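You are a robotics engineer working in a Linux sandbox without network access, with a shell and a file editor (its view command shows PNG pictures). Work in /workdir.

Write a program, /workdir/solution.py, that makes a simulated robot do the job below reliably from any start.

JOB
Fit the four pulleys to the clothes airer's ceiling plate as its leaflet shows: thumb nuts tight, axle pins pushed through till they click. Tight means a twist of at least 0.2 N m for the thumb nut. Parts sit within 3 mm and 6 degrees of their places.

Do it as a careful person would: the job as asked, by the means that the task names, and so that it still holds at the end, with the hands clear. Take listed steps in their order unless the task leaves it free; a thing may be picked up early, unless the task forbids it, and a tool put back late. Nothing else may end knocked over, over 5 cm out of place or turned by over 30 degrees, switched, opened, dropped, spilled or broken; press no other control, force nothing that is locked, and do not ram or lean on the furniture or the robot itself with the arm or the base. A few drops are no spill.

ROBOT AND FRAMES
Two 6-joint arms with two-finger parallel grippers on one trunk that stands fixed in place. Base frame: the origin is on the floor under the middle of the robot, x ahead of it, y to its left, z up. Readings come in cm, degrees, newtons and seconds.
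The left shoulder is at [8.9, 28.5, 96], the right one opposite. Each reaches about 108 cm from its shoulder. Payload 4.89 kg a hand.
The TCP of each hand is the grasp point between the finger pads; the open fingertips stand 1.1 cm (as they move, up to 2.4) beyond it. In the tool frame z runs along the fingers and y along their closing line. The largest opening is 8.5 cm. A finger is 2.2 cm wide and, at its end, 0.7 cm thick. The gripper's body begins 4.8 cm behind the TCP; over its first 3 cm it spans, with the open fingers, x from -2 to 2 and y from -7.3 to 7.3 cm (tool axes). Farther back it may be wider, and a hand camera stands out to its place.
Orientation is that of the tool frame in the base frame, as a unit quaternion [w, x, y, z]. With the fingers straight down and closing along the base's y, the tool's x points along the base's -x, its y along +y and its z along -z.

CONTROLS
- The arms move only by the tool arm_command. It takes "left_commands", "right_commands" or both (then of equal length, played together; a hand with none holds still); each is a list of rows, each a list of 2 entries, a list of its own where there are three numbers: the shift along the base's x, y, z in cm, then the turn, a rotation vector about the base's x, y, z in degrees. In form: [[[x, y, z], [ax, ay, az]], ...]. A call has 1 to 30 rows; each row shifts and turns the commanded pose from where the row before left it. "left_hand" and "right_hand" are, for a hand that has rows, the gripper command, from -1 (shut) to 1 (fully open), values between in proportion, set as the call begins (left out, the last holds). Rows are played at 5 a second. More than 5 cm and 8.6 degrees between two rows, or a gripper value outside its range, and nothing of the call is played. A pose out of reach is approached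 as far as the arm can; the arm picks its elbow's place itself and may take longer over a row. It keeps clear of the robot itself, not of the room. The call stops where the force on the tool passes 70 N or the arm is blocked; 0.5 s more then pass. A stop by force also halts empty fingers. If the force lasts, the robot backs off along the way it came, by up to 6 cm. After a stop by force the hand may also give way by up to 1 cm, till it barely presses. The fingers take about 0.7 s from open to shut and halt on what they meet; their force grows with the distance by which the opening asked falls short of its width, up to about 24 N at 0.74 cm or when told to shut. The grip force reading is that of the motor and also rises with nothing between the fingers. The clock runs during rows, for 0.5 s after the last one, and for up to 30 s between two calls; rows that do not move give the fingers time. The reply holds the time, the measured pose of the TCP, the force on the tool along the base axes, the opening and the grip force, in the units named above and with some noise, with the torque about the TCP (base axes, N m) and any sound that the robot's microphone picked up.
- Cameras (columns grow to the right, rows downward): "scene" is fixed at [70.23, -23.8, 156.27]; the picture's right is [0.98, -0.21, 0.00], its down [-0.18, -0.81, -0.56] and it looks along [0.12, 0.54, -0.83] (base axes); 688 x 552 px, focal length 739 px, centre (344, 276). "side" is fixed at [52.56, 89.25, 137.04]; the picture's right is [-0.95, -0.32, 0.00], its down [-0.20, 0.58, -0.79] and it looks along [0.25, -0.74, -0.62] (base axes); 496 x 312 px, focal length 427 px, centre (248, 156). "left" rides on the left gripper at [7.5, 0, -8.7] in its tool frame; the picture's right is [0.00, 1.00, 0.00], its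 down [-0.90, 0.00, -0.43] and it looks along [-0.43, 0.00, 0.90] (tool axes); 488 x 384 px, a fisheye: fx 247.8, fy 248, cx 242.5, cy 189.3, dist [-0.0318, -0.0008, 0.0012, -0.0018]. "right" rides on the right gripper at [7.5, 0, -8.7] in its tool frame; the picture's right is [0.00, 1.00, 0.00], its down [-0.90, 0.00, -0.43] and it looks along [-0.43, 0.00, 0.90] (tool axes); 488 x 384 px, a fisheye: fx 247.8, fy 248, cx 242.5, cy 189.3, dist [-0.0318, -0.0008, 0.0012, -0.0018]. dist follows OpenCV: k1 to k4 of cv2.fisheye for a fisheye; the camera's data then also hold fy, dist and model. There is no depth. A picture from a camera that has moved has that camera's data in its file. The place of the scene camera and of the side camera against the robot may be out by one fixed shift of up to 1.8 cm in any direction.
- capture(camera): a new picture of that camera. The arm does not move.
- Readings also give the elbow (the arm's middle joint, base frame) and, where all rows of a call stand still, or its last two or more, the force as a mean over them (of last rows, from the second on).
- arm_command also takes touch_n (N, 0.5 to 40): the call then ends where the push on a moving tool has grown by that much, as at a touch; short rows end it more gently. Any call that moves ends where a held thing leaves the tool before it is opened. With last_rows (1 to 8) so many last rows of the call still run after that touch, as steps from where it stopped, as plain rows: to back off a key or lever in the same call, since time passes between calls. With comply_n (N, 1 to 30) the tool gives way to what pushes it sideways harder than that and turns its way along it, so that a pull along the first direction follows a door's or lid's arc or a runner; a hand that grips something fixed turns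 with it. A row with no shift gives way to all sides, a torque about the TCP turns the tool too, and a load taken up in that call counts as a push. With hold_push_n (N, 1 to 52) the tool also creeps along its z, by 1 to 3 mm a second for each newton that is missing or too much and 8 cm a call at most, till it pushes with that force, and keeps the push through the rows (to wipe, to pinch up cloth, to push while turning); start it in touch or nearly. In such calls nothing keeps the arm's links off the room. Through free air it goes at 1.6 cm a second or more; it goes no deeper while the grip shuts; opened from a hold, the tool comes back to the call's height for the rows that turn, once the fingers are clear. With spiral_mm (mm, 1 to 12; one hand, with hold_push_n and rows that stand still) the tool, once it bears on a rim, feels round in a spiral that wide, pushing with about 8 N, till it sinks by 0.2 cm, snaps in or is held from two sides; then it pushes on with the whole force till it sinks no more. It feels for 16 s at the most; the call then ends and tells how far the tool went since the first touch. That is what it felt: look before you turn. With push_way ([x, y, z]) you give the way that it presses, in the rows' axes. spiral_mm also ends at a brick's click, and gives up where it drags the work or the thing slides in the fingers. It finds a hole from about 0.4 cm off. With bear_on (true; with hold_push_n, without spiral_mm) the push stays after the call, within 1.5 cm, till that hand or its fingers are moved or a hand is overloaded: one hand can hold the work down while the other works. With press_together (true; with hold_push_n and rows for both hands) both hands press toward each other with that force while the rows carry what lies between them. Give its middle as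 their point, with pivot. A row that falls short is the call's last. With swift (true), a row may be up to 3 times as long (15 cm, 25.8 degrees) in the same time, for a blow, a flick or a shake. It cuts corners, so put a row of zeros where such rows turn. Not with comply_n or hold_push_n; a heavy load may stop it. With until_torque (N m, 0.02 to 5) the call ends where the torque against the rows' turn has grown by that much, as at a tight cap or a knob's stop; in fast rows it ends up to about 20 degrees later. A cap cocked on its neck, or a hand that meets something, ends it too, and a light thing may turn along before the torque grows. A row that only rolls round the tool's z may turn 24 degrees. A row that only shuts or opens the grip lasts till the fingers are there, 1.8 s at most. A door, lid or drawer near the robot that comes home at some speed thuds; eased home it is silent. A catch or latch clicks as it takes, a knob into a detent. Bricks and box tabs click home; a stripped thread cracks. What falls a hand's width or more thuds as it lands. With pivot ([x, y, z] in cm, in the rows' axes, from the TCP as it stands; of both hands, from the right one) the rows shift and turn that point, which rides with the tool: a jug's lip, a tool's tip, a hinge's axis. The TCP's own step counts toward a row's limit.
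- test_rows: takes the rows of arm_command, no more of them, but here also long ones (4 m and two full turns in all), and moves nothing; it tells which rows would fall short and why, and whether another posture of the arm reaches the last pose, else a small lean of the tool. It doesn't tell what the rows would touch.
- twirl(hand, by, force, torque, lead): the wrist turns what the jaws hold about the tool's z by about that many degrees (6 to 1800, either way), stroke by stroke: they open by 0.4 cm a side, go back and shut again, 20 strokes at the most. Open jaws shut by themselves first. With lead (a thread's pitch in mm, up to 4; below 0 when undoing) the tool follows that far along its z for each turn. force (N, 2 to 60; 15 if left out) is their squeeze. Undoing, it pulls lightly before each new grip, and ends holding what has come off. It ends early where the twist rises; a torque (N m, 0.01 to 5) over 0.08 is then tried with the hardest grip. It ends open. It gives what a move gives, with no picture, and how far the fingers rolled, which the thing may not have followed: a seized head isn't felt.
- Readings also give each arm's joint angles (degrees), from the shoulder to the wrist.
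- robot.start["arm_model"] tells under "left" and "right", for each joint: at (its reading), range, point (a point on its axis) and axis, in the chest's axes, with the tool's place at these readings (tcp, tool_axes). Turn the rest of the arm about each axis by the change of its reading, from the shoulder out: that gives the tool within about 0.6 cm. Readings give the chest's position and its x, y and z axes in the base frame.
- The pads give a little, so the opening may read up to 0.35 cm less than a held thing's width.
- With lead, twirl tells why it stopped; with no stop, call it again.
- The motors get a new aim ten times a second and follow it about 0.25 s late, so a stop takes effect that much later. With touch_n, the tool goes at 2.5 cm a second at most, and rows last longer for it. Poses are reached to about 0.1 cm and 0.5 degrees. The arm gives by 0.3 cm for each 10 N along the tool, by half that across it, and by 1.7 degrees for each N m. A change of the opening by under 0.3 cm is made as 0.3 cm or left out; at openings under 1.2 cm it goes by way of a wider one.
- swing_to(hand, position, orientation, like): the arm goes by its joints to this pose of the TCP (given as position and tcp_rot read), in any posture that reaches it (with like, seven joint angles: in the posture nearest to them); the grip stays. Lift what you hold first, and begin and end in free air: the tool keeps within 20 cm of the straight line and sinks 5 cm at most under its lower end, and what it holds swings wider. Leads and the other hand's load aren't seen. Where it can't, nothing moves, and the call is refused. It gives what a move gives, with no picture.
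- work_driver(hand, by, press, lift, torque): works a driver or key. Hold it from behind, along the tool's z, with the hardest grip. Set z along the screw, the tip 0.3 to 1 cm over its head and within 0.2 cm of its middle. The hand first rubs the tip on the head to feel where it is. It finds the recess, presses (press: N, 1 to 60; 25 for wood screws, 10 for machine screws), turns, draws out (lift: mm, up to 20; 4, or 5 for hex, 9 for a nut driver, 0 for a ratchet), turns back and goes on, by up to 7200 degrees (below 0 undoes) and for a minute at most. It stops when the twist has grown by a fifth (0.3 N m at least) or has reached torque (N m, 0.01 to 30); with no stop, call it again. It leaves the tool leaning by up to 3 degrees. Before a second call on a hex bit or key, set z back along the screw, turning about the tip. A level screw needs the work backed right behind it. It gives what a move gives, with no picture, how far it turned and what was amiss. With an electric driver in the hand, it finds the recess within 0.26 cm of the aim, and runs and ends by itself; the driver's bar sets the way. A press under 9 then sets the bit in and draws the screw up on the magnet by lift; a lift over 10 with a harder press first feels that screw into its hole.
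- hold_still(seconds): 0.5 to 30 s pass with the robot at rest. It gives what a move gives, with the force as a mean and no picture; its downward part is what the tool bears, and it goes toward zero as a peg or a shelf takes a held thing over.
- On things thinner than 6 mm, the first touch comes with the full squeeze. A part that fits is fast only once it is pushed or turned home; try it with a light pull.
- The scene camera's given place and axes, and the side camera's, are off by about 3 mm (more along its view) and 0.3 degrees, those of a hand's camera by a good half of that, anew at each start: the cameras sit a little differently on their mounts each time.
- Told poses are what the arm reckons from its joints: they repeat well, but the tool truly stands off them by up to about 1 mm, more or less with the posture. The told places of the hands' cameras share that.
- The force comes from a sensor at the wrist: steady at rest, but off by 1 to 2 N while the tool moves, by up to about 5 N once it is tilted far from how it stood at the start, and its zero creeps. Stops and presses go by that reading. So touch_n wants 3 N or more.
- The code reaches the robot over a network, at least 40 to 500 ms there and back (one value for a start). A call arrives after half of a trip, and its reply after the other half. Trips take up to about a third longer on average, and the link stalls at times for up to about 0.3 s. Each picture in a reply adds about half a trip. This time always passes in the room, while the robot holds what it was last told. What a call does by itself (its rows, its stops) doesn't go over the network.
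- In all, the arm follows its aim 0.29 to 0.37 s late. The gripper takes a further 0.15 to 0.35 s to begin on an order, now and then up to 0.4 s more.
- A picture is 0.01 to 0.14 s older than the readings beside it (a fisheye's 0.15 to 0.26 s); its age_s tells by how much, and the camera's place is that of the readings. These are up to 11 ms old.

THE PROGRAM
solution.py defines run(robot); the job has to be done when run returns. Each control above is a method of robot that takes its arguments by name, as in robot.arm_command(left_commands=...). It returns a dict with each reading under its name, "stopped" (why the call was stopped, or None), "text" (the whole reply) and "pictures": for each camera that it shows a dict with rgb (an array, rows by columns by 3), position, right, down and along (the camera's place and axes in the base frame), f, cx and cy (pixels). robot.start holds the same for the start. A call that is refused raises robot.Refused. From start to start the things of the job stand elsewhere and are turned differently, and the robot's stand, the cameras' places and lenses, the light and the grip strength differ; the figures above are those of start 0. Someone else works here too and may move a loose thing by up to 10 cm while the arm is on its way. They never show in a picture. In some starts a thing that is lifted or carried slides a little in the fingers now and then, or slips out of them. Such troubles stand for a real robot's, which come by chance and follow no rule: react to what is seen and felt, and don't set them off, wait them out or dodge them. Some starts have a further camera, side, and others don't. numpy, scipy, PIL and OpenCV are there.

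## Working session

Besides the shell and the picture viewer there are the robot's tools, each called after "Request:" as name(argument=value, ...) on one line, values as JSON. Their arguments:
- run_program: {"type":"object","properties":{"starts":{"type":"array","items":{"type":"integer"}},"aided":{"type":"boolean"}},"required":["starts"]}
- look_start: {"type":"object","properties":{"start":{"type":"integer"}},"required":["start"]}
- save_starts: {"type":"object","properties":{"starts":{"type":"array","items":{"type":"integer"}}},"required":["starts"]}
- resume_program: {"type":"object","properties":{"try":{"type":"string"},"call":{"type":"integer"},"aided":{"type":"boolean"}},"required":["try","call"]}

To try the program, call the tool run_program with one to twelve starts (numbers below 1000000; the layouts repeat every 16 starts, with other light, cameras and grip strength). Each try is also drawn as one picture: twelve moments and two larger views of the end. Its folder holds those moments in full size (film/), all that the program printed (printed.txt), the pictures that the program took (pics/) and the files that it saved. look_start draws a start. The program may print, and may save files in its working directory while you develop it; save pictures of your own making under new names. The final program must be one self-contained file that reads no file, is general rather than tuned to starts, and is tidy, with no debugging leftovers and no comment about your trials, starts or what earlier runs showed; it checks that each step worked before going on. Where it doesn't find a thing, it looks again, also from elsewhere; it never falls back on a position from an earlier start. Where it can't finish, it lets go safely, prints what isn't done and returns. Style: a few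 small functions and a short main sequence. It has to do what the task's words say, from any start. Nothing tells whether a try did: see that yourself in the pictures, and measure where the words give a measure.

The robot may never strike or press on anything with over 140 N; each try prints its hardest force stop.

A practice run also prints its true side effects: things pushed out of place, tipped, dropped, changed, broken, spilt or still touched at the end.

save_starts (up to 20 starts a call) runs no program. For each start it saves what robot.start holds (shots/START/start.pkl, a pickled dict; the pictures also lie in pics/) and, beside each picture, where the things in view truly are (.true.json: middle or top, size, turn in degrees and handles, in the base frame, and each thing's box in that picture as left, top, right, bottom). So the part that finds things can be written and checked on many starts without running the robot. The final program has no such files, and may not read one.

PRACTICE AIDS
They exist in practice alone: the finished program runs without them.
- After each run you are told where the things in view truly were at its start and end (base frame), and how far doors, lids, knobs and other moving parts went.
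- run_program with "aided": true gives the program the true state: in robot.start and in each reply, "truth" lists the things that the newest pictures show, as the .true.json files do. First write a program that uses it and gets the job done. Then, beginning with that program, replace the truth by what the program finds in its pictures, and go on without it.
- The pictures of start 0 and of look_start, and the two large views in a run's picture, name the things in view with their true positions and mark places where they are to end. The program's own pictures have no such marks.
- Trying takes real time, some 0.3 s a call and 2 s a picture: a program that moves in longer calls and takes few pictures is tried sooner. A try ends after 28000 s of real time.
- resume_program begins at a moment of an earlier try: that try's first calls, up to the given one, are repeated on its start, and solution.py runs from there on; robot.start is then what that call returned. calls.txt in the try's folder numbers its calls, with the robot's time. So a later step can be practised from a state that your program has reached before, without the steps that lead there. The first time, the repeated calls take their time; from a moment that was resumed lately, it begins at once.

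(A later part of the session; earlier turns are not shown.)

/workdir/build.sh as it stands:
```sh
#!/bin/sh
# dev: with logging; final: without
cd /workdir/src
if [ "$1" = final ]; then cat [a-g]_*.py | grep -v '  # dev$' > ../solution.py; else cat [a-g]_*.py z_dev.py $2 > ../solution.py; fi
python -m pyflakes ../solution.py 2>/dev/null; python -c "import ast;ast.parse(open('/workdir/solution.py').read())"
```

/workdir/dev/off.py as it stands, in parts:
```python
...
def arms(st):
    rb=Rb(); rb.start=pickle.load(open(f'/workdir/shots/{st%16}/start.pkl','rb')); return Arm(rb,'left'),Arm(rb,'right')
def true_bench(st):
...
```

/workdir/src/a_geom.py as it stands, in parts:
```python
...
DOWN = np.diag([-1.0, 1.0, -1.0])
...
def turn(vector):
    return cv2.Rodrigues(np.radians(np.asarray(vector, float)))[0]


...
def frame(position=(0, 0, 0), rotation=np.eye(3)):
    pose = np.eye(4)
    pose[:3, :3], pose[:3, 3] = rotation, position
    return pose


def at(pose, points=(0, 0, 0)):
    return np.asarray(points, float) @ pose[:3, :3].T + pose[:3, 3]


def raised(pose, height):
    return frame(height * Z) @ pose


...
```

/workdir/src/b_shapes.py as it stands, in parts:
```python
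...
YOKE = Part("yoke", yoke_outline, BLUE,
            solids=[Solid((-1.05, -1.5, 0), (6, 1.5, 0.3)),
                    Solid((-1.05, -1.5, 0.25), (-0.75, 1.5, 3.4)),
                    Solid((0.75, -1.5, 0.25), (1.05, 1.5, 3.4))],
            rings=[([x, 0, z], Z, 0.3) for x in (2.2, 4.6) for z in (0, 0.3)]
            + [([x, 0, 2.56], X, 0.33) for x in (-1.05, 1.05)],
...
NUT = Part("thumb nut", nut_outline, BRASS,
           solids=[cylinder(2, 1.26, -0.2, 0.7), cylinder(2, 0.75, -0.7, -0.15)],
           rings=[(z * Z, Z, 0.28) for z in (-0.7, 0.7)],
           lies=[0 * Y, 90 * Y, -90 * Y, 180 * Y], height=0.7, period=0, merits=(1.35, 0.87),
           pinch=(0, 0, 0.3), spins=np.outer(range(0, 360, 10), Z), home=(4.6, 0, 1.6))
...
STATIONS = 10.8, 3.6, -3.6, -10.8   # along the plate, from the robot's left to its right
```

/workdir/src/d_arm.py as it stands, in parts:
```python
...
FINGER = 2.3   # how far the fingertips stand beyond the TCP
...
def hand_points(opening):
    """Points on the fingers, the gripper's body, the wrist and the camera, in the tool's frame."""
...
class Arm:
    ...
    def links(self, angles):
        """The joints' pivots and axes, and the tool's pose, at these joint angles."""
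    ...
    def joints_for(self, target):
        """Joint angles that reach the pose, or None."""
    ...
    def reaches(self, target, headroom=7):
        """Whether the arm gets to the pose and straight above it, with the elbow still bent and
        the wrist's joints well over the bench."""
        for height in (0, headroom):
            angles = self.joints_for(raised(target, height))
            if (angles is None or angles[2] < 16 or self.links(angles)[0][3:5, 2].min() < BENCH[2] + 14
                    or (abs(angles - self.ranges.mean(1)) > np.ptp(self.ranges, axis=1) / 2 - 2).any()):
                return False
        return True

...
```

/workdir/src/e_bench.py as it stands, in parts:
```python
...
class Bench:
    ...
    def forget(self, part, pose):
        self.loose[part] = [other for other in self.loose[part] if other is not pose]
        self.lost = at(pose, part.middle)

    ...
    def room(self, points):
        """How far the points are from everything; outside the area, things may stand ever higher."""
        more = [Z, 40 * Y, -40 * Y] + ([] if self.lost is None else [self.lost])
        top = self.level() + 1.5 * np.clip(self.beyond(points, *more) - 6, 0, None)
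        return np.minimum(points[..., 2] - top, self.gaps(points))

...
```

```bash
cd /workdir/dev; cat > u5.py <<'EOF'
from off import *
st=5
L,R=arms(st); b=true_bench(st)
for s in STATIONS: b.fitted.add((YOKE,s))
b.loose[YOKE]=[]
pose=max(b.loose[NUT],key=lambda p:p[0,3]); print(at(pose), [at(p) for p in b.loose[NUT]])
b.loose[NUT]=[pose]
b.forget(NUT,pose); b.lost=None
for arm in (L,R):
  outward=np.degrees(np.arctan2(*(at(pose)-arm.pivots[0])[1::-1]))
  for pitch in (20,30,35,40,45,50,55,60):
    rot=turn(outward*Z)@turn(-pitch*Y)@DOWN
    tool=frame(at(pose,NUT.pinch),rot)@frame((0,0,0.6-FINGER))
    o=[]
    for t in (tool,raised(tool,7),tool@frame(-3*Z),raised(tool@frame(-3*Z),7)):
        a=arm.joints_for(t)
        o.append(None if a is None else (round(a[2]),(arm.links(a)[0][3:5,2]).round(1), round(a[5])))
    print(arm.hand,pitch,o, at(tool,hand_points(3.7))[:,2].min().round(2), b.room(at(tool,hand_points(3.7))).min().round(2))
EOF
python u5.py; cd ..; ls runs | tail -5; ls runs/022* | head -20
```

```text
[104.6  -3.9  72.7] [array([67.7, -2. , 72.7]), array([68.4,  8.8, 72.7]), array([104.6,  -3.9,  72.7]), array([98.5, -2.6, 72.7])]
left 20 [None, None, None, None] 72.06 0.06
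left 30 [None, None, None, None] 71.93 -0.07
left 35 [None, None, None, None] 71.88 -0.12
left 40 [None, None, None, (9, array([95.8, 95.8]), -7)] 71.83 -0.17
left 45 [None, None, (18, array([86.4, 86.4]), -6), (22, array([93.4, 93.4]), -6)] 71.8 -0.2
left 50 [None, (2, array([89., 89.]), -6), (24, array([84., 84.]), -6), (28, array([91., 91.]), -6)] 71.77 -0.23
left 55 [None, (12, array([86.7, 86.7]), -5), (26, array([81.4, 81.4]), -5), (32, array([88.4, 88.4]), -5)] 70.78 -1.22
left 60 [None, (15, array([84.3, 84.3]), -4), (27, array([78.8, 78.8]), -5), (34, array([85.8, 85.8]), -5)] 69.62 -2.38
right 20 [None, None, None, None] 72.06 0.06
right 30 [None, None, (5, array([93.1, 93.1]), -7), (3, array([100.1, 100.1]), -7)] 71.93 -0.07
right 35 [None, (4, array([95.5, 95.5]), -7), (23, array([91., 91.]), -7), (24, array([98., 98.]), -7)] 71.88 -0.12
right 40 [(16, array([86.5, 86.5]), -7), (21, array([93.5, 93.5]), -7), (31, array([88.8, 88.8]), -7), (33, array([95.8, 95.8]), -7)] 71.83 -0.17
right 45 [(23, array([84.3, 84.3]), -6), (27, array([91.3, 91.3]), -6), (36, array([86.4, 86.4]), -6), (38, array([93.4, 93.4]), -6)] 71.8 -0.2
right 50 [(26, array([82., 82.]), -6), (31, array([89., 89.]), -6), (39, array([84., 84.]), -6), (42, array([91., 91.]), -6)] 71.77 -0.23
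right 55 [(28, array([79.7, 79.7]), -5), (34, array([86.7, 86.7]), -5), (41, array([81.4, 81.4]), -5), (45, array([88.4, 88.4]), -5)] 70.78 -1.22
right 60 [(27, array([77.3, 77.3]), -5), (35, array([84.3, 84.3]), -5), (41, array([78.8, 78.8]), -5), (46, array([85.8, 85.8]), -5)] 69.62 -2.38
022_start321
022_start322
022_start323
022_start332
022_start336
runs/022_start304:
calls.txt
film
film.png
log.txt
pics
printed.txt
solution.py
states.pkl

runs/022_start309:
calls.txt
film
film.png
log.txt
pics
printed.txt
solution.py
states.pkl
```

```bash
cd /workdir; for d in runs/022*/; do echo $d; grep -E "twist|  nut |squeeze|HEARD" $d/log.txt | grep -v thud | cut -c1-150 | head -14; done 2>&1 | head -130
```

```text
runs/022_start304/
  143.1 #  80   nut [0.13 0.87 0.12 0.83 0.07 0.83]
  239.8 # 115   nut [0.59 0.77 0.56 0.83 0.05 0.2 ]
  257.2 # 126   nut [0.62 0.83 0.62 0.87 0.06 0.2 ]
  271.9 # 133   twist 0.30 False -29.92 [1.4 0.2 1.7] None
  274.4 # 136    TRUE twisted thumb nut [-0.17 -0.05 -0.55] yaw 153.00 tilt 0 [72.7, 74.1]
  297.7 # 141   twist 0.28 False -34.32 [-0.4 -0.4 -1. ] None
  300.1 # 144    TRUE twisted thumb nut [-0.17 -0.05 -0.55] yaw 152.00 tilt 0 [72.7, 74.1]
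  322.5 # 150    STOPPED the twist at the wrist rose to the torque asked for 
  322.5 # 150   twist 0.25 True -5.56 [-0.3 -0.1 -0.8] the twist at the wrist rose to the torque asked for
  325.1 # 153    TRUE twisted thumb nut [-0.17 -0.05 -0.55] yaw 152.00 tilt 0 [72.7, 74.1]
  576.6 # 288   squeeze 4.61 0.9 [-1.5 -0.1  0.1]
  578.7 # 289   squeeze 4.32 7.0 [-10.7  -0.6   5.6]
  584.8 # 290    HEARD : snap
  584.8 # 290   squeeze 3.16 21.9 [-7.6  0.4  7.6]
runs/022_start309/
  146.7 #  72   nut [ 0.    0.87 -0.02  0.87 -0.04  0.87]
  244.2 # 105   nut [0.61 0.9  0.58 0.9  0.03 0.23]
  264.0 # 116   nut [0.65 0.7  0.64 0.77 0.03 0.17]
  276.1 # 121   twist 0.30 False -30.27 [-0.1  0.2  0. ] None
  279.5 # 124    TRUE twisted thumb nut [ 0.    0.11 -0.71] yaw -92.00 tilt 0 [72.7, 74.1]
  303.2 # 130   twist 0.28 False -33.04 [0.2 0.  0.3] None
  306.0 # 133    TRUE twisted thumb nut [ 0.    0.11 -0.71] yaw -97.00 tilt 0 [72.7, 74.1]
  326.9 # 138    STOPPED the twist at the wrist rose to the torque asked for 
  326.9 # 138   twist 0.25 True -14.03 [0.3 0.1 0. ] the twist at the wrist rose to the torque asked for
  330.4 # 141    TRUE twisted thumb nut [ 0.    0.11 -0.71] yaw -97.00 tilt 0 [72.7, 74.1]
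  703.8 # 308   squeeze 4.6 0.9 [ 2.1 -1.   0.4]
  705.2 # 309   squeeze 4.21 5.1 [10.7 -0.7  0.3]
  711.5 # 310    HEARD : snap
  711.5 # 310   squeeze 3.16 25.5 [-0.4  1.2  5.7]
runs/022_start310/
runs/022_start321/
  198.6 # 103   nut [0.21 0.9  0.2  0.9  0.15 0.93]
  291.1 # 136   nut [0.76 0.7  0.72 0.73 0.01 0.23]
  308.2 # 147   nut [0.81 0.9  0.85 0.9  0.27 0.2 ]
  330.9 # 153    STOPPED the twist at the wrist rose to the torque asked for 
  330.9 # 153   twist 0.30 True -24.79 [ 0.6 -0.2  0.8] the twist at the wrist rose to the torque asked for
  333.3 # 156    TRUE twisted thumb nut [-0.08 -0.13 -0.56] yaw 119.00 tilt 0 [72.7, 74.1]
  595.7 # 299   squeeze 4.55 0.9 [ 1.  -0.6  0.5]
  597.0 # 300   squeeze 4.23 7.6 [-7.7 -0.5  3.9]
  603.0 # 301    HEARD : snap
  603.0 # 301   squeeze 3.15 43.1 [-6.8  0.5  9.1]
  604.3 # 302   squeeze 3.15 42.8 [-6.9  0.7  9.2]
runs/022_start322/
  216.7 # 105   nut [0.04 0.9  0.05 0.8  0.03 0.83]
  314.8 # 138   nut [0.55 0.8  0.48 0.83 0.57 0.73]
  336.9 # 151   nut [0.63 0.83 0.57 0.9  0.   0.2 ]
  357.6 # 156    STOPPED the twist at the wrist rose to the torque asked for 
  357.6 # 156   twist 0.30 True -25.37 [ 0.2  0.2 -0.4] the twist at the wrist rose to the torque asked for
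  361.0 # 159    TRUE twisted thumb nut [-0.06 -0.03 -0.63] yaw -145.00 tilt 0 [72.7, 74.1]
  740.9 # 340   squeeze 4.56 1.4 [-0.8  1.3  0.1]
  742.4 # 341   squeeze 4.07 5.1 [-9.5  0.6  3.6]
  748.6 # 342    HEARD : snap
  748.6 # 342   squeeze 3.15 42.8 [-1.4  0.3  6.1]
  750.1 # 343   squeeze 3.15 43.0 [-1.1  0.6  6.3]
runs/022_start323/
  140.9 #  76   nut [0.08 0.9  0.07 0.9  0.02 0.9 ]
  234.4 # 110   nut [0.52 0.9  0.45 0.9  0.55 0.4 ]
  252.2 # 121   nut [0.59 0.83 0.54 0.87 0.04 0.2 ]
  273.4 # 128    STOPPED the twist at the wrist rose to the torque asked for 
  273.4 # 128   twist 0.30 True -14.19 [0.4 0.1 0.2] the twist at the wrist rose to the torque asked for
  275.9 # 131    TRUE twisted thumb nut [-0.03 -0.05 -0.67] yaw 139.00 tilt 0 [72.7, 74.1]
  668.7 # 320   squeeze 4.56 1.9 [-2.4  0.8 -0.7]
  670.0 # 321   squeeze 4.28 4.7 [-8.9  1.   2.4]
  676.2 # 322    HEARD : snap
  676.2 # 322   squeeze 3.15 21.4 [0.7 0.9 3.4]
  677.5 # 323   squeeze 3.15 21.9 [1.1 1.1 3.6]
runs/022_start332/
  263.6 # 137   nut [0.15 0.83 0.14 0.87 0.08 0.87]
  362.5 # 172   nut [0.64 0.83 0.62 0.83 0.01 0.13]
  383.1 # 185   nut [0.63 0.8  0.65 0.9  0.08 0.23]
  398.0 # 192   twist 0.30 False -29.96 [-0.3  0.   0.8] None
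  401.2 # 195    TRUE twisted thumb nut [-0.04 -0.05 -0.53] yaw 171.00 tilt 0 [72.7, 74.1]
  424.2 # 201   twist 0.28 False -37.41 [-0.6 -0.5  0.1] None
  426.8 # 204    TRUE twisted thumb nut [-0.04 -0.05 -0.53] yaw 170.00 tilt 0 [72.7, 74.1]
  448.3 # 209    STOPPED the twist at the wrist rose to the torque asked for 
  448.3 # 209   twist 0.25 True -16.90 [-0.7 -0.1  0.2] the twist at the wrist rose to the torque asked for
  451.5 # 212    TRUE twisted thumb nut [-0.04 -0.05 -0.53] yaw 170.00 tilt 0 [72.7, 74.1]
runs/022_start336/
  259.7 # 126   nut [-0.    0.9  -0.01  0.87 -0.05  0.87]
  353.2 # 159   nut [ 0.67  0.83  0.65  0.83 -0.01  0.17]
  370.8 # 170   nut [0.6  0.8  0.54 0.8  0.04 0.23]
  394.0 # 176   twist 0.30 False -35.49 [ 0.1  0.  -0.5] None
  396.4 # 179    TRUE twisted thumb nut [-0.15 -0.11 -0.51] yaw -7.00 tilt 0 [72.7, 74.1]
  421.6 # 186   twist 0.28 False -43.79 [0.2 0.2 0. ] None
  424.7 # 189    TRUE twisted thumb nut [-0.15 -0.11 -0.51] yaw -8.00 tilt 0 [72.7, 74.1]
  448.2 # 196    STOPPED the twist at the wrist rose to the torque asked for 
  448.2 # 196   twist 0.25 True -14.86 [ 0.3  0.  -0.2] the twist at the wrist rose to the torque asked for
  451.3 # 199    TRUE twisted thumb nut [-0.15 -0.11 -0.51] yaw -8.00 tilt 0 [72.7, 74.1]
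  675.4 # 326   squeeze 4.56 1.6 [-3.5 -0.1  0.6]
  676.7 # 327   squeeze 4.29 6.0 [-9.5 -0.4  3.4]
  682.9 # 328    HEARD : snap
  682.9 # 328   squeeze 3.17 22.6 [-9.   0.4  7.6]
```

```bash
cd /workdir; grep -n -B4 -A2 -E "STOPPED.*(forearm|block)" runs/022_start332/log.txt | cut -c1-260; grep -l -E "forearm" runs/*/log.txt; grep -h -E "forearm" runs/*/log.txt | cut -c1-200; grep -h " move right" runs/*/log.txt | cut -c1-200
```

```text
127-  473.2 # 222 take wheel [64.9  42.53 76.24] 11.50 [  5.98 -29.4    0.  ] [ 0.06 -0.02 -0.02] [-1.1  1.  -0.3]
128-  475.0 # 223   width 3.72 3.69
129-  475.0 # 224    TRUE gripped wheel [ 0.01 -0.03  0.07] yaw -0.50 tilt 90 [72.5, 76.3]
130-  476.6 # 225 carry 0 0 2 3 3 3 3 3 3 3 3 3 2 2 2 2 1 0 0 0 0 0 0
131:  483.8 # 227    STOPPED stopped in row 5 (left hand): the arm was blocked (forearm on something outside); the commanded pose is now th e measured one
132-  488.1 # 230 STEP set wheel 1
133-  498.6 # 236 search wheel [81.99 38.76 73.08] 8 3 1.44 [82.24 38.42 72.62] [-1.    0.01 -0.04]
--
136-  530.8 # 246 take wheel [82.41 38.24 74.65] 130.65 [19.09 16.14 -0.  ] [-0.04 -0.01  0.01] [-2.  -0.4  1.1]
137-  533.0 # 247   width 3.80 3.69
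138-  533.0 # 248    TRUE gripped wheel [-0.07 -0.02  0.03] yaw -87.45 tilt 0 [72.0, 73.3]
139-  534.6 # 249 carry 0 0 0 0 0 0 0 0 0 0 0 0 0 0 0 0 0 0 0 0 0 0 0 0 0 0 0 0 0 0 0 0 0 0 0 0 0 0 0 0
140:  544.9 # 251    STOPPED stopped in row 10 (left hand): the arm was blocked (forearm on something outside); the commanded pose is now t he measured one
141-  544.9 # 251 SETBACK set wheel 1 the arm was stopped on its way
142-  544.9 # 251 STEP set wheel 1
--
147-  608.3 # 275 take wheel [82.36 38.37 74.64] 148.16 [13.33 21.15 -0.  ] [-0.   -0.07  0.09] [-1.3 -0.6  0.9]
148-  610.7 # 276   width 3.77 3.69
149-  610.7 # 277    TRUE gripped wheel [-0.08 -0.   -0.01] yaw 66.24 tilt 0 [72.0, 73.3]
150-  612.3 # 278 carry 0 0 0 0 0 0 0 0 0 0 0 0 0 0 0 0 0 0 0 0 0 0 0 0 0 0 0 0 0 0 0 0 0 0 0 0 0 0 0 0 0 0 0
151:  623.3 # 280    STOPPED stopped in row 13 (left hand): the arm was blocked (forearm on something outside); the commanded pose is now t he measured one
152-  623.3 # 280 SETBACK set wheel 1 the arm was stopped on its way
153-  623.3 # 280 STEP set wheel 1
--
158-  686.7 # 305 take wheel [82.17 38.22 74.65] 112.55 [23.04  9.71 -0.  ] [-0.02  0.02 -0.01] [-0.8 -0.2  0.6]
159-  689.1 # 306   width 3.77 3.68
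160-  689.1 # 307    TRUE gripped wheel [-0.07 -0.03 -0.04] yaw -71.07 tilt 0 [72.0, 73.3]
161-  690.7 # 308 carry 0 0 0 0 0 0 0 0 0 0 0 0 0 0 0 0 0 0 0 0 0 0 0 0 0 0 0 0 0 0 0 0 0 0 0 0 0
162:  700.4 # 310    STOPPED stopped in row 7 (left hand): the arm was blocked (forearm on something outside); the commanded pose is now th e measured one
163-  700.4 # 310 SETBACK set wheel 1 the arm was stopped on its way
164-  700.4 # 310 STEP set wheel 1
--
169-  760.3 # 332 take wheel [82.37 38.36 74.65] 150.47 [12.18 21.83 -0.  ] [0.06 0.   0.01] [-1.3 -0.2  0.7]
170-  762.5 # 333   width 3.72 3.68
171-  762.5 # 334    TRUE gripped wheel [-0.07 -0.04 -0.02] yaw 71.91 tilt 0 [72.0, 73.3]
172-  764.1 # 335 carry 0 0 0 0 0 0 0 0 0 0 0 0 0 0 0 0 0 0 0 0 0 0 0 0 0 0 0 0 0 0 0 0 0 0 0 0 0 0 0 0 0 0 0 0
173:  775.3 # 337    STOPPED stopped in row 14 (left hand): the arm was blocked (forearm on something outside); the commanded pose is now t he measured one
174-  775.3 # 337 SETBACK set wheel 1 the arm was stopped on its way
175-  775.3 # 337 STEP set wheel 1
--
180-  835.3 # 360 take wheel [82.35 38.32 74.64] 113.27 [23.03  9.73 -0.  ] [-0.   -0.02  0.08] [-1.2 -0.7  1. ]
181-  837.7 # 361   width 3.80 3.68
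182-  837.7 # 362    TRUE gripped wheel [-0.08 -0.02 -0.03] yaw -78.70 tilt 0 [72.0, 73.3]
183-  839.3 # 363 carry 0 0 0 0 0 0 0 0 0 0 0 0 0 0 0 0 0 0 0 0 0 0 0 0 0 0 0 0 0 0 0 0 0 0 0 0 0
184:  849.0 # 365    STOPPED stopped in row 7 (left hand): the arm was blocked (forearm on something outside); the commanded pose is now th e measured one
185-  849.0 # 365 SETBACK set wheel 1 the arm was stopped on its way
186-  849.0 # 365 carry 0 0 0 0 0 0 0 0 0 0 0 0 0 0 0 0 0 0 0 0 0 0 0 0 0 0 0 0 0 0 0 0 0 0 0 0 0
runs/022_start304/log.txt
runs/022_start309/log.txt
runs/022_start323/log.txt
runs/022_start332/log.txt
runs/022_start336/log.txt
   79.8 #  43    STOPPED stopped in row 7 (left hand): the arm was blocked (forearm on something outside); the commanded pose is now th e measured one
  437.1 # 181    STOPPED stopped in row 5 (left hand): the arm was blocked (forearm on something outside); the commanded pose is now th e measured one
  571.9 # 231    STOPPED stopped in row 4 (left hand): the arm was blocked (forearm on something outside); the commanded pose is now th e measured one
  423.3 # 193    STOPPED stopped in row 7 (left hand): the arm was blocked (forearm on something outside); the commanded pose is now th e measured one
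  483.8 # 227    STOPPED stopped in row 5 (left hand): the arm was blocked (forearm on something outside); the commanded pose is now th e measured one
  544.9 # 251    STOPPED stopped in row 10 (left hand): the arm was blocked (forearm on something outside); the commanded pose is now t he measured one
  623.3 # 280    STOPPED stopped in row 13 (left hand): the arm was blocked (forearm on something outside); the commanded pose is now t he measured one
  700.4 # 310    STOPPED stopped in row 7 (left hand): the arm was blocked (forearm on something outside); the commanded pose is now th e measured one
  775.3 # 337    STOPPED stopped in row 14 (left hand): the arm was blocked (forearm on something outside); the commanded pose is now t he measured one
  849.0 # 365    STOPPED stopped in row 7 (left hand): the arm was blocked (forearm on something outside); the commanded pose is now th e measured one
   80.7 #  43    STOPPED stopped in row 7 (left hand): the arm was blocked (forearm on something outside); the commanded pose is now th e measured one
  547.1 # 238    STOPPED stopped in row 7 (left hand): the arm was blocked (forearm on something outside); the commanded pose is now th e measured one
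  577.0 # 241 move right [104.54  -4.17  72.77] [0. 0. 1.] to [92.62 -0.05 72.77] [0. 0. 1.] -87.71 [44.96  1.8  -0.  ]
```

```bash
cd /workdir; sed -n 40,46p runs/022_start304/calls.txt | cut -c1-400; grep -B3 -A1 forearm runs/022_start304/log.txt runs/022_start309/log.txt runs/022_start323/log.txt runs/022_start336/log.txt | cut -c1-220; cat dev/exp3.py; grep -h " move " runs/*/log.txt | cut -c1-200 | tail -40
```

```text
40 70.3 s capture
41 71.6 s arm_command
42 77.2 s arm_command
43 79.8 s arm_command
44 81.3 s arm_command
45 82.7 s arm_command
46 83.8 s arm_command
runs/022_start304/log.txt-   70.2 #  39   width 2.60 2.52
runs/022_start304/log.txt-   70.2 #  40    TRUE gripped thumb nut [-0.12 -0.04  0.05] yaw 164.00 tilt 0 [72.0, 73.4]
runs/022_start304/log.txt-   71.6 #  41 carry 0 0 0 0 0 0 0 0 0 0 0 0 0 0 0 0 2 2 2 1 1 0 0 0
runs/022_start304/log.txt:   79.8 #  43    STOPPED stopped in row 7 (left hand): the arm was blocked (forearm on something outside); the commanded pose is now th e measured one
runs/022_start304/log.txt-   83.8 #  46 STEP screw thumb nut 1 on
--
runs/022_start309/log.txt-  423.3 # 176   width 3.78 3.68
runs/022_start309/log.txt-  423.3 # 177    TRUE gripped wheel [ 0.03  0.06 -0.04] yaw 74.41 tilt 0 [72.0, 73.3]
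runs/022_start309/log.txt-  425.0 # 178 carry 0 2 3 3 3 3 3 3 3 4 4 4 4 4 4 4 4 4 4 4 3 3 3 4 4 4 4 3 3 2 1 1 1 1 1 1 0 0 0 0 0 0 0
runs/022_start309/log.txt:  437.1 # 181    STOPPED stopped in row 5 (left hand): the arm was blocked (forearm on something outside); the commanded pose is now th e measured one
runs/022_start309/log.txt-  452.4 # 190 search wheel [88.87 29.89 73.98] 8 3 1.43 [91.28 31.22 72.77] [-1.   -0.02 -0.05]
--
runs/022_start309/log.txt-  558.9 # 226   width 3.78 3.68
runs/022_start309/log.txt-  558.9 # 227    TRUE gripped wheel [ 0.01 -0.01 -0.03] yaw -49.64 tilt 0 [72.0, 73.3]
runs/022_start309/log.txt-  560.7 # 228 carry 2 2 2 2 2 3 3 3 2 2 2 2 2 2 2 0 0 0 0 0 0 0 0 0 0 0 0 0 0 0 0 0 0 0 0 0 0
runs/022_start309/log.txt:  571.9 # 231    STOPPED stopped in row 4 (left hand): the arm was blocked (forearm on something outside); the commanded pose is now th e measured one
runs/022_start309/log.txt-  587.2 # 240 search wheel [89.04 29.38 73.98] 8 3 1.24 [88.59 29.86 73.93] [ 0.01 -0.4   0.92]
--
runs/022_start323/log.txt-  414.8 # 189   width 3.76 3.68
runs/022_start323/log.txt-  414.8 # 190    TRUE gripped wheel [-0.02 -0.03 -0.04] yaw 21.47 tilt 0 [72.0, 73.3]
runs/022_start323/log.txt-  416.3 # 191 carry 2 2 2 2 2 0 0 0 0 0 0 0 0 0 0 0 0 0
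runs/022_start323/log.txt:  423.3 # 193    STOPPED stopped in row 7 (left hand): the arm was blocked (forearm on something outside); the commanded pose is now th e measured one
runs/022_start323/log.txt-  437.9 # 202 search wheel [96.41 26.84 73.94] 8 3 1.43 [93.22 24.48 72.73] [-1.    0.02  0.03]
--
runs/022_start336/log.txt-   70.8 #  39   width 2.59 2.52
runs/022_start336/log.txt-   70.8 #  40    TRUE gripped thumb nut [-0.11 -0.05  0.09] yaw 164.00 tilt 1 [72.0, 73.4]
runs/022_start336/log.txt-   72.2 #  41 carry 0 0 0 0 0 0 0 0 0 0 0 0 0 0 0 0 0 2 2 2 1 1 0 0 0
runs/022_start336/log.txt:   80.7 #  43    STOPPED stopped in row 7 (left hand): the arm was blocked (forearm on something outside); the commanded pose is now th e measured one
runs/022_start336/log.txt-   84.6 #  46 STEP screw thumb nut 1 on
--
runs/022_start336/log.txt-  539.4 # 234   width 3.76 3.69
runs/022_start336/log.txt-  539.4 # 235    TRUE gripped wheel [-0.14 -0.03 -0.18] yaw -79.81 tilt 0 [72.0, 73.3]
runs/022_start336/log.txt-  540.9 # 236 carry 0 0 0 0 0 0 0 0 0 0 0 0 0
runs/022_start336/log.txt:  547.1 # 238    STOPPED stopped in row 7 (left hand): the arm was blocked (forearm on something outside); the commanded pose is now th e measured one
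runs/022_start336/log.txt-  561.1 # 247 search wheel [86.09 39.76 73.76] 8 3 1.19 [86.88 38.54 73.86] [0.01 0.05 1.  ]

# experiment: one station; aim errors for the pin; a wheel laid flat; an upside-down nut
import random as _r
ST = _r.choice(STATIONS)
def topple(left, right, bench, part, lie):
    goal = bench.home(part, ST)
    pose, _ = look_closely(left, bench, part, supply(left, right, bench, part, goal), goal)
    places = list(islice(free_places(left, bench, part, pose, goal), 200))
    move = next(moves(left, bench, part, pose, lie, places), None)
    log('INJECT topple', part.name, lie, bool(move))
    if move:
        take(left, bench, pose, move[0]); set_down(left, bench, move[1]); left.shift(5 * Z)
def leaflet():
    yield "find the plate and the parts", survey
    yield "set yoke 1", put_on, YOKE, ST
    yield "topple", topple, NUT, _r.choice([90, -90]) * Y
    yield "screw thumb nut 1 on", screw_on, ST
    yield "tighten thumb nut 1", tighten, ST
    yield "free the plate", draw_back
    yield "topple", topple, WHEEL, 90 * Y
    yield "set wheel 1", put_on, WHEEL, ST
    yield "fit axle pin 1", fit_pin, ST
_asides = asides
def asides(way, first):
    e = (way[2] < 0.5) * 0.2 * turn(_r.uniform(0, 360) * way) @ first
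    log('INJECT aim error', e)
    return [a + e for a in _asides(way, first)]
 1181.2 # 575 move left [90.21 34.01 72.67] [-1.    0.01  0.05] to [90.21 34.01 72.61] [-1.  0.  0.] 0.66 [-0.03  2.6   0.  ]
 1238.9 # 600 move left [90.26 33.94 72.63] [-1.    0.03  0.04] to [90.26 33.94 72.61] [-1.  0.  0.] 0.66 [-0.03  2.84  0.  ]
 1294.2 # 623 move left [90.26 33.9  72.66] [-1.   -0.01  0.04] to [90.26 33.9  72.61] [-1.  0.  0.] 0.66 [-0.03  2.46  0.  ]
 1351.8 # 648 move left [90.3  33.84 72.65] [-1.    0.    0.05] to [90.3  33.84 72.61] [-1.  0.  0.] 0.66 [-0.03  2.97  0.  ]
 1406.6 # 671 move left [90.27 33.77 72.62] [-1.   -0.    0.06] to [90.27 33.77 72.61] [-1.  0.  0.] 0.66 [-0.04  3.16  0.  ]
 1463.2 # 696 move left [90.22 33.75 72.66] [-1.   -0.    0.05] to [90.22 33.75 72.61] [-1.  0.  0.] 0.66 [-0.03  2.99  0.  ]
 1521.0 # 721 move left [90.25 33.73 72.64] [-1.   -0.05  0.  ] to [90.25 33.73 72.61] [-1.  0.  0.] 0.66 [-0.03  3.01  0.  ]
 1577.3 # 746 move left [90.23 33.62 72.64] [-1.   -0.    0.04] to [90.23 33.62 72.61] [-1.  0.  0.] 0.66 [-0.03  2.39  0.  ]
 1631.6 # 769 move left [90.29 33.58 72.63] [-1.    0.    0.05] to [90.29 33.58 72.61] [-1.  0.  0.] 0.66 [-0.03  2.58  0.  ]
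  531.3 # 319 move left [65.68 16.57 73.7 ] [ 0.32 -0.61  0.73] to [65.68 10.57 72.95] [0. 0. 1.] 3.88 [-1.25 18.48  0.  ]
  342.7 # 204 move left [74.43 30.06 74.96] [0.1  0.47 0.88] to [68.43 30.06 73.93] [0. 0. 1.] 0.50 [-0.05  6.03  0.  ]
  485.3 # 304 move left [69.99 18.18 72.72] [-0.03 -0.    1.  ] to [67.99 14.18 72.65] [0. 0. 1.] -49.92 [-1.32 -1.11  0.  ]
  536.1 # 330 move left [69.8  17.21 72.78] [-0.06  0.21  0.98] to [69.8  21.21 72.65] [0. 0. 1.] 85.08 [ 3.21 -0.28  0.  ]
  392.8 # 184 move left [86.17 41.57 72.72] [-1.   -0.02 -0.01] to [86.17 41.57 73.8 ] [0. 0. 1.] -85.22 [60.24  5.04 -0.  ]
  400.9 # 170 move left [74.87 31.89 72.73] [-1.   -0.02  0.05] to [88.87 29.89 73.99] [0. 0. 1.] -132.65 [ 46.17 -42.53   0.  ]
  468.8 # 196 move left [91.26 31.24 72.73] [-1.   -0.    0.05] to [89.26 31.24 73.99] [0. 0. 1.] -132.65 [ 45.93 -42.3    0.  ]
  538.2 # 220 move left [91.04 31.38 72.71] [-1.   -0.    0.04] to [89.04 29.38 73.99] [0. 0. 1.] -132.65 [ 46.14 -42.5    0.  ]
  107.2 #  60 move left [69.12 34.33 73.39] [ 0.95  0.31 -0.02] to [69.12 34.33 73.14] [0. 0. 1.] -3.98 [ 4.23 60.76 -0.  ]
  229.8 # 134 move left [84.48 39.07 73.12] [0.01 0.13 0.99] to [90.48 39.07 72.85] [0. 0. 1.] -3.90 [-0.5  -7.35  0.  ]
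  354.6 # 212 move left [84.52 39.06 73.12] [-0.02 -0.14  0.99] to [90.52 39.06 72.85] [0. 0. 1.] -3.91 [-0.56 -8.25  0.  ]
  112.2 #  60 move left [89.96  5.61 73.36] [ 0.85  0.52 -0.08] to [89.96  5.61 72.88] [0. 0. 1.] 39.98 [ 31.99 -38.15   0.  ]
  400.0 # 187 move left [77.16 41.04 72.65] [-1.   -0.03 -0.02] to [77.16 41.04 73.96] [0. 0. 1.] -95.16 [62.75 -5.67  0.  ]
  447.6 # 206 move left [77.22 41.07 72.56] [-1.    0.01  0.03] to [77.22 41.07 73.83] [0. 0. 1.] -95.16 [61.25 -5.53  0.  ]
  120.9 #  60 move left [74.74 10.41 73.28] [ 0.88 -0.48 -0.  ] to [74.74 10.41 73.01] [0. 0. 1.] 45.78 [-43.16  42.     0.  ]
  427.6 # 190 move left [72.64 32.17 72.65] [-1.   -0.    0.05] to [72.64 32.17 74.02] [0. 0. 1.] -134.29 [ 44.56 -43.46   0.  ]
  540.7 # 238 move left [84.08 29.08 74.7 ] [-1.    0.03 -0.03] to [92.08 29.08 73.88] [0. 0. 1.] 135.71 [-43.8  -44.91   0.  ]
  577.5 # 252 move left [84.06 29.1  74.7 ] [-1.    0.01 -0.04] to [92.06 29.1  73.88] [0. 0. 1.] -134.29 [ 44.71 -43.61   0.  ]
  338.7 # 160 move left [95.4  28.49 72.73] [-1.    0.    0.05] to [95.4  26.49 73.96] [0. 0. 1.] 89.84 [-63.     0.17   0.  ]
  395.2 # 185 move left [96.41 24.84 72.68] [-1.   -0.01  0.04] to [96.41 26.84 73.95] [0. 0. 1.] -135.16 [ 43.79 -44.03   0.  ]
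  453.0 # 208 move left [93.24 24.48 72.68] [-1.    0.01  0.03] to [77.24  6.48 72.7 ] [-1.  0.  0.] 89.84 [-0.25  0.    0.  ]
  514.3 # 231 move left [77.26  6.46 72.68] [-1.    0.02 -0.03] to [77.26  6.46 74.07] [0. 0. 1.] 179.84 [ -0.17 -62.68   0.  ]
   91.4 #  43 move left [73.43 10.42 72.36] [-0.01 -0.02  1.  ] to [73.43  2.42 71.93] [0. 0. 1.] 3.10 [ 0.02 -0.38  0.  ]
  515.4 # 242 move left [82.23 38.46 72.63] [-1.    0.    0.04] to [82.23 38.46 73.78] [0. 0. 1.] -132.13 [ 46.63 -42.17   0.  ]
  591.1 # 270 move left [82.13 38.53 72.62] [-1.   -0.03  0.04] to [82.13 38.53 73.78] [0. 0. 1.] -132.13 [ 46.34 -41.91   0.  ]
  670.9 # 300 move left [82.06 38.48 72.63] [-1.   -0.01  0.03] to [82.06 38.48 73.78] [0. 0. 1.] -132.13 [ 46.68 -42.22   0.  ]
  747.2 # 329 move left [82.13 38.49 72.63] [-1.    0.01  0.04] to [82.13 38.49 73.78] [0. 0. 1.] -132.13 [ 46.65 -42.19   0.  ]
  822.8 # 357 move left [82.25 38.58 72.62] [-1.   -0.01  0.04] to [82.25 38.58 73.78] [0. 0. 1.] -132.13 [ 46.34 -41.91   0.  ]
  115.1 #  59 move left [92.33 11.46 73.33] [-0.85  0.51 -0.11] to [86.33 23.46 73.17] [-1.  0.  0.] 49.57 [ 8.78 -7.48  0.  ]
  172.7 #  83 move left [86.5  23.66 73.23] [-0.92  0.4  -0.02] to [86.5  23.66 72.89] [0. 0. 1.] 94.57 [-61.12  -4.88   0.  ]
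  518.9 # 230 move left [86.09 41.76 72.56] [-1.   -0.    0.05] to [86.09 39.76 73.77] [0. 0. 1.] -130.20 [ 46.34 -39.16   0.  ]
```

```bash
cd /workdir; sed -i 's/BENCH\[2\] + 14$/BENCH[2] + 11/' src/d_arm.py; grep -n "BENCH\[2\] + 11" src/d_arm.py; cd dev; (python u2.py 0 > u2b0.txt &  python u2.py 1 > u2b1.txt; wait); cat u2b?.txt | sed 's/ [0-9]*$//' > /tmp/b; diff /tmp/a /tmp/b | grep '^>' | cut -c1-330
```

```text
88:            if (angles is None or angles[2] < 16 or self.links(angles)[0][3:5, 2].min() < BENCH[2] + 11
> 0 23/0>3 -6/0>4 -20/5>3 -29/0>3 | -19/0>4 -30/0>4 -30/0>4 -19/25>4o[4s] | -2/0>4 -2/0>4 -2/0>4 -2/0>4 | 2/0>4 2/0>4 2/0>4 2/0>4 |
> 2 -9/0>1 13/0>1 4/5>0 9/15>0 | -19/0>1 -30/0>0 -30/0>0 -30/25>0o[4s] | 7/0>0 7/0>0 7/0>0 7/0>0 | 0/0>1 0/0>1 0/0>1 0/0>1 |
> 5 170/0>1 -14/0>-178 3/5>-178 -18/0>-178 | -30/0>1 -40/0>1 -30/30>1o[5s] MOVE([105.  -4.] right (45, array([92.6,  0.1, 72.7])))[35s] | -5/0>1 -5/0>1 -5/0>1 -5/0>1 | 177/0>1 MOVE([68. 22.] left (0, array([73.5, 16. , 72.7]))) -3/0>-178 -3/0>-178 |
> 13 -5/0>0 -14/0>0 -5/5>0 13/5>0 | -19/0>0 -30/0>0 -30/0>0 -30/0>0 | 5/0>0 5/0>0 5/0>0 5/0>0 | -4/0>0 -4/0>0 -4/0>0 -4/0>0 |
> 15 -13/0>-1 -13/0>-1 13/0>0 3/0>0 | -30/0>-1 -19/5>-1 -30/0>-1 -30/0>-1 | -7/0>0 -7/0>0 -7/0>0 -7/0>0 | -5/0>0 -5/0>0 -5/0>0 -5/0>0 |
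```

```bash
cd /workdir; ./build.sh; wc -l solution.py; tail -5 solution.py; cp -r src src_old22; cd dev; (nice -n 19 python u4.py 0123 3 > u4_all.txt 2>&1 &)
```

```text
1491 solution.py
    dev_load(state, bench)
    if state['load']:
        left.load = Grip(NAMED[state['load'][0]], *state['load'][1:])
        draw_back(left, right, bench)
    return steps[-state['left']:][:COUNT]
```

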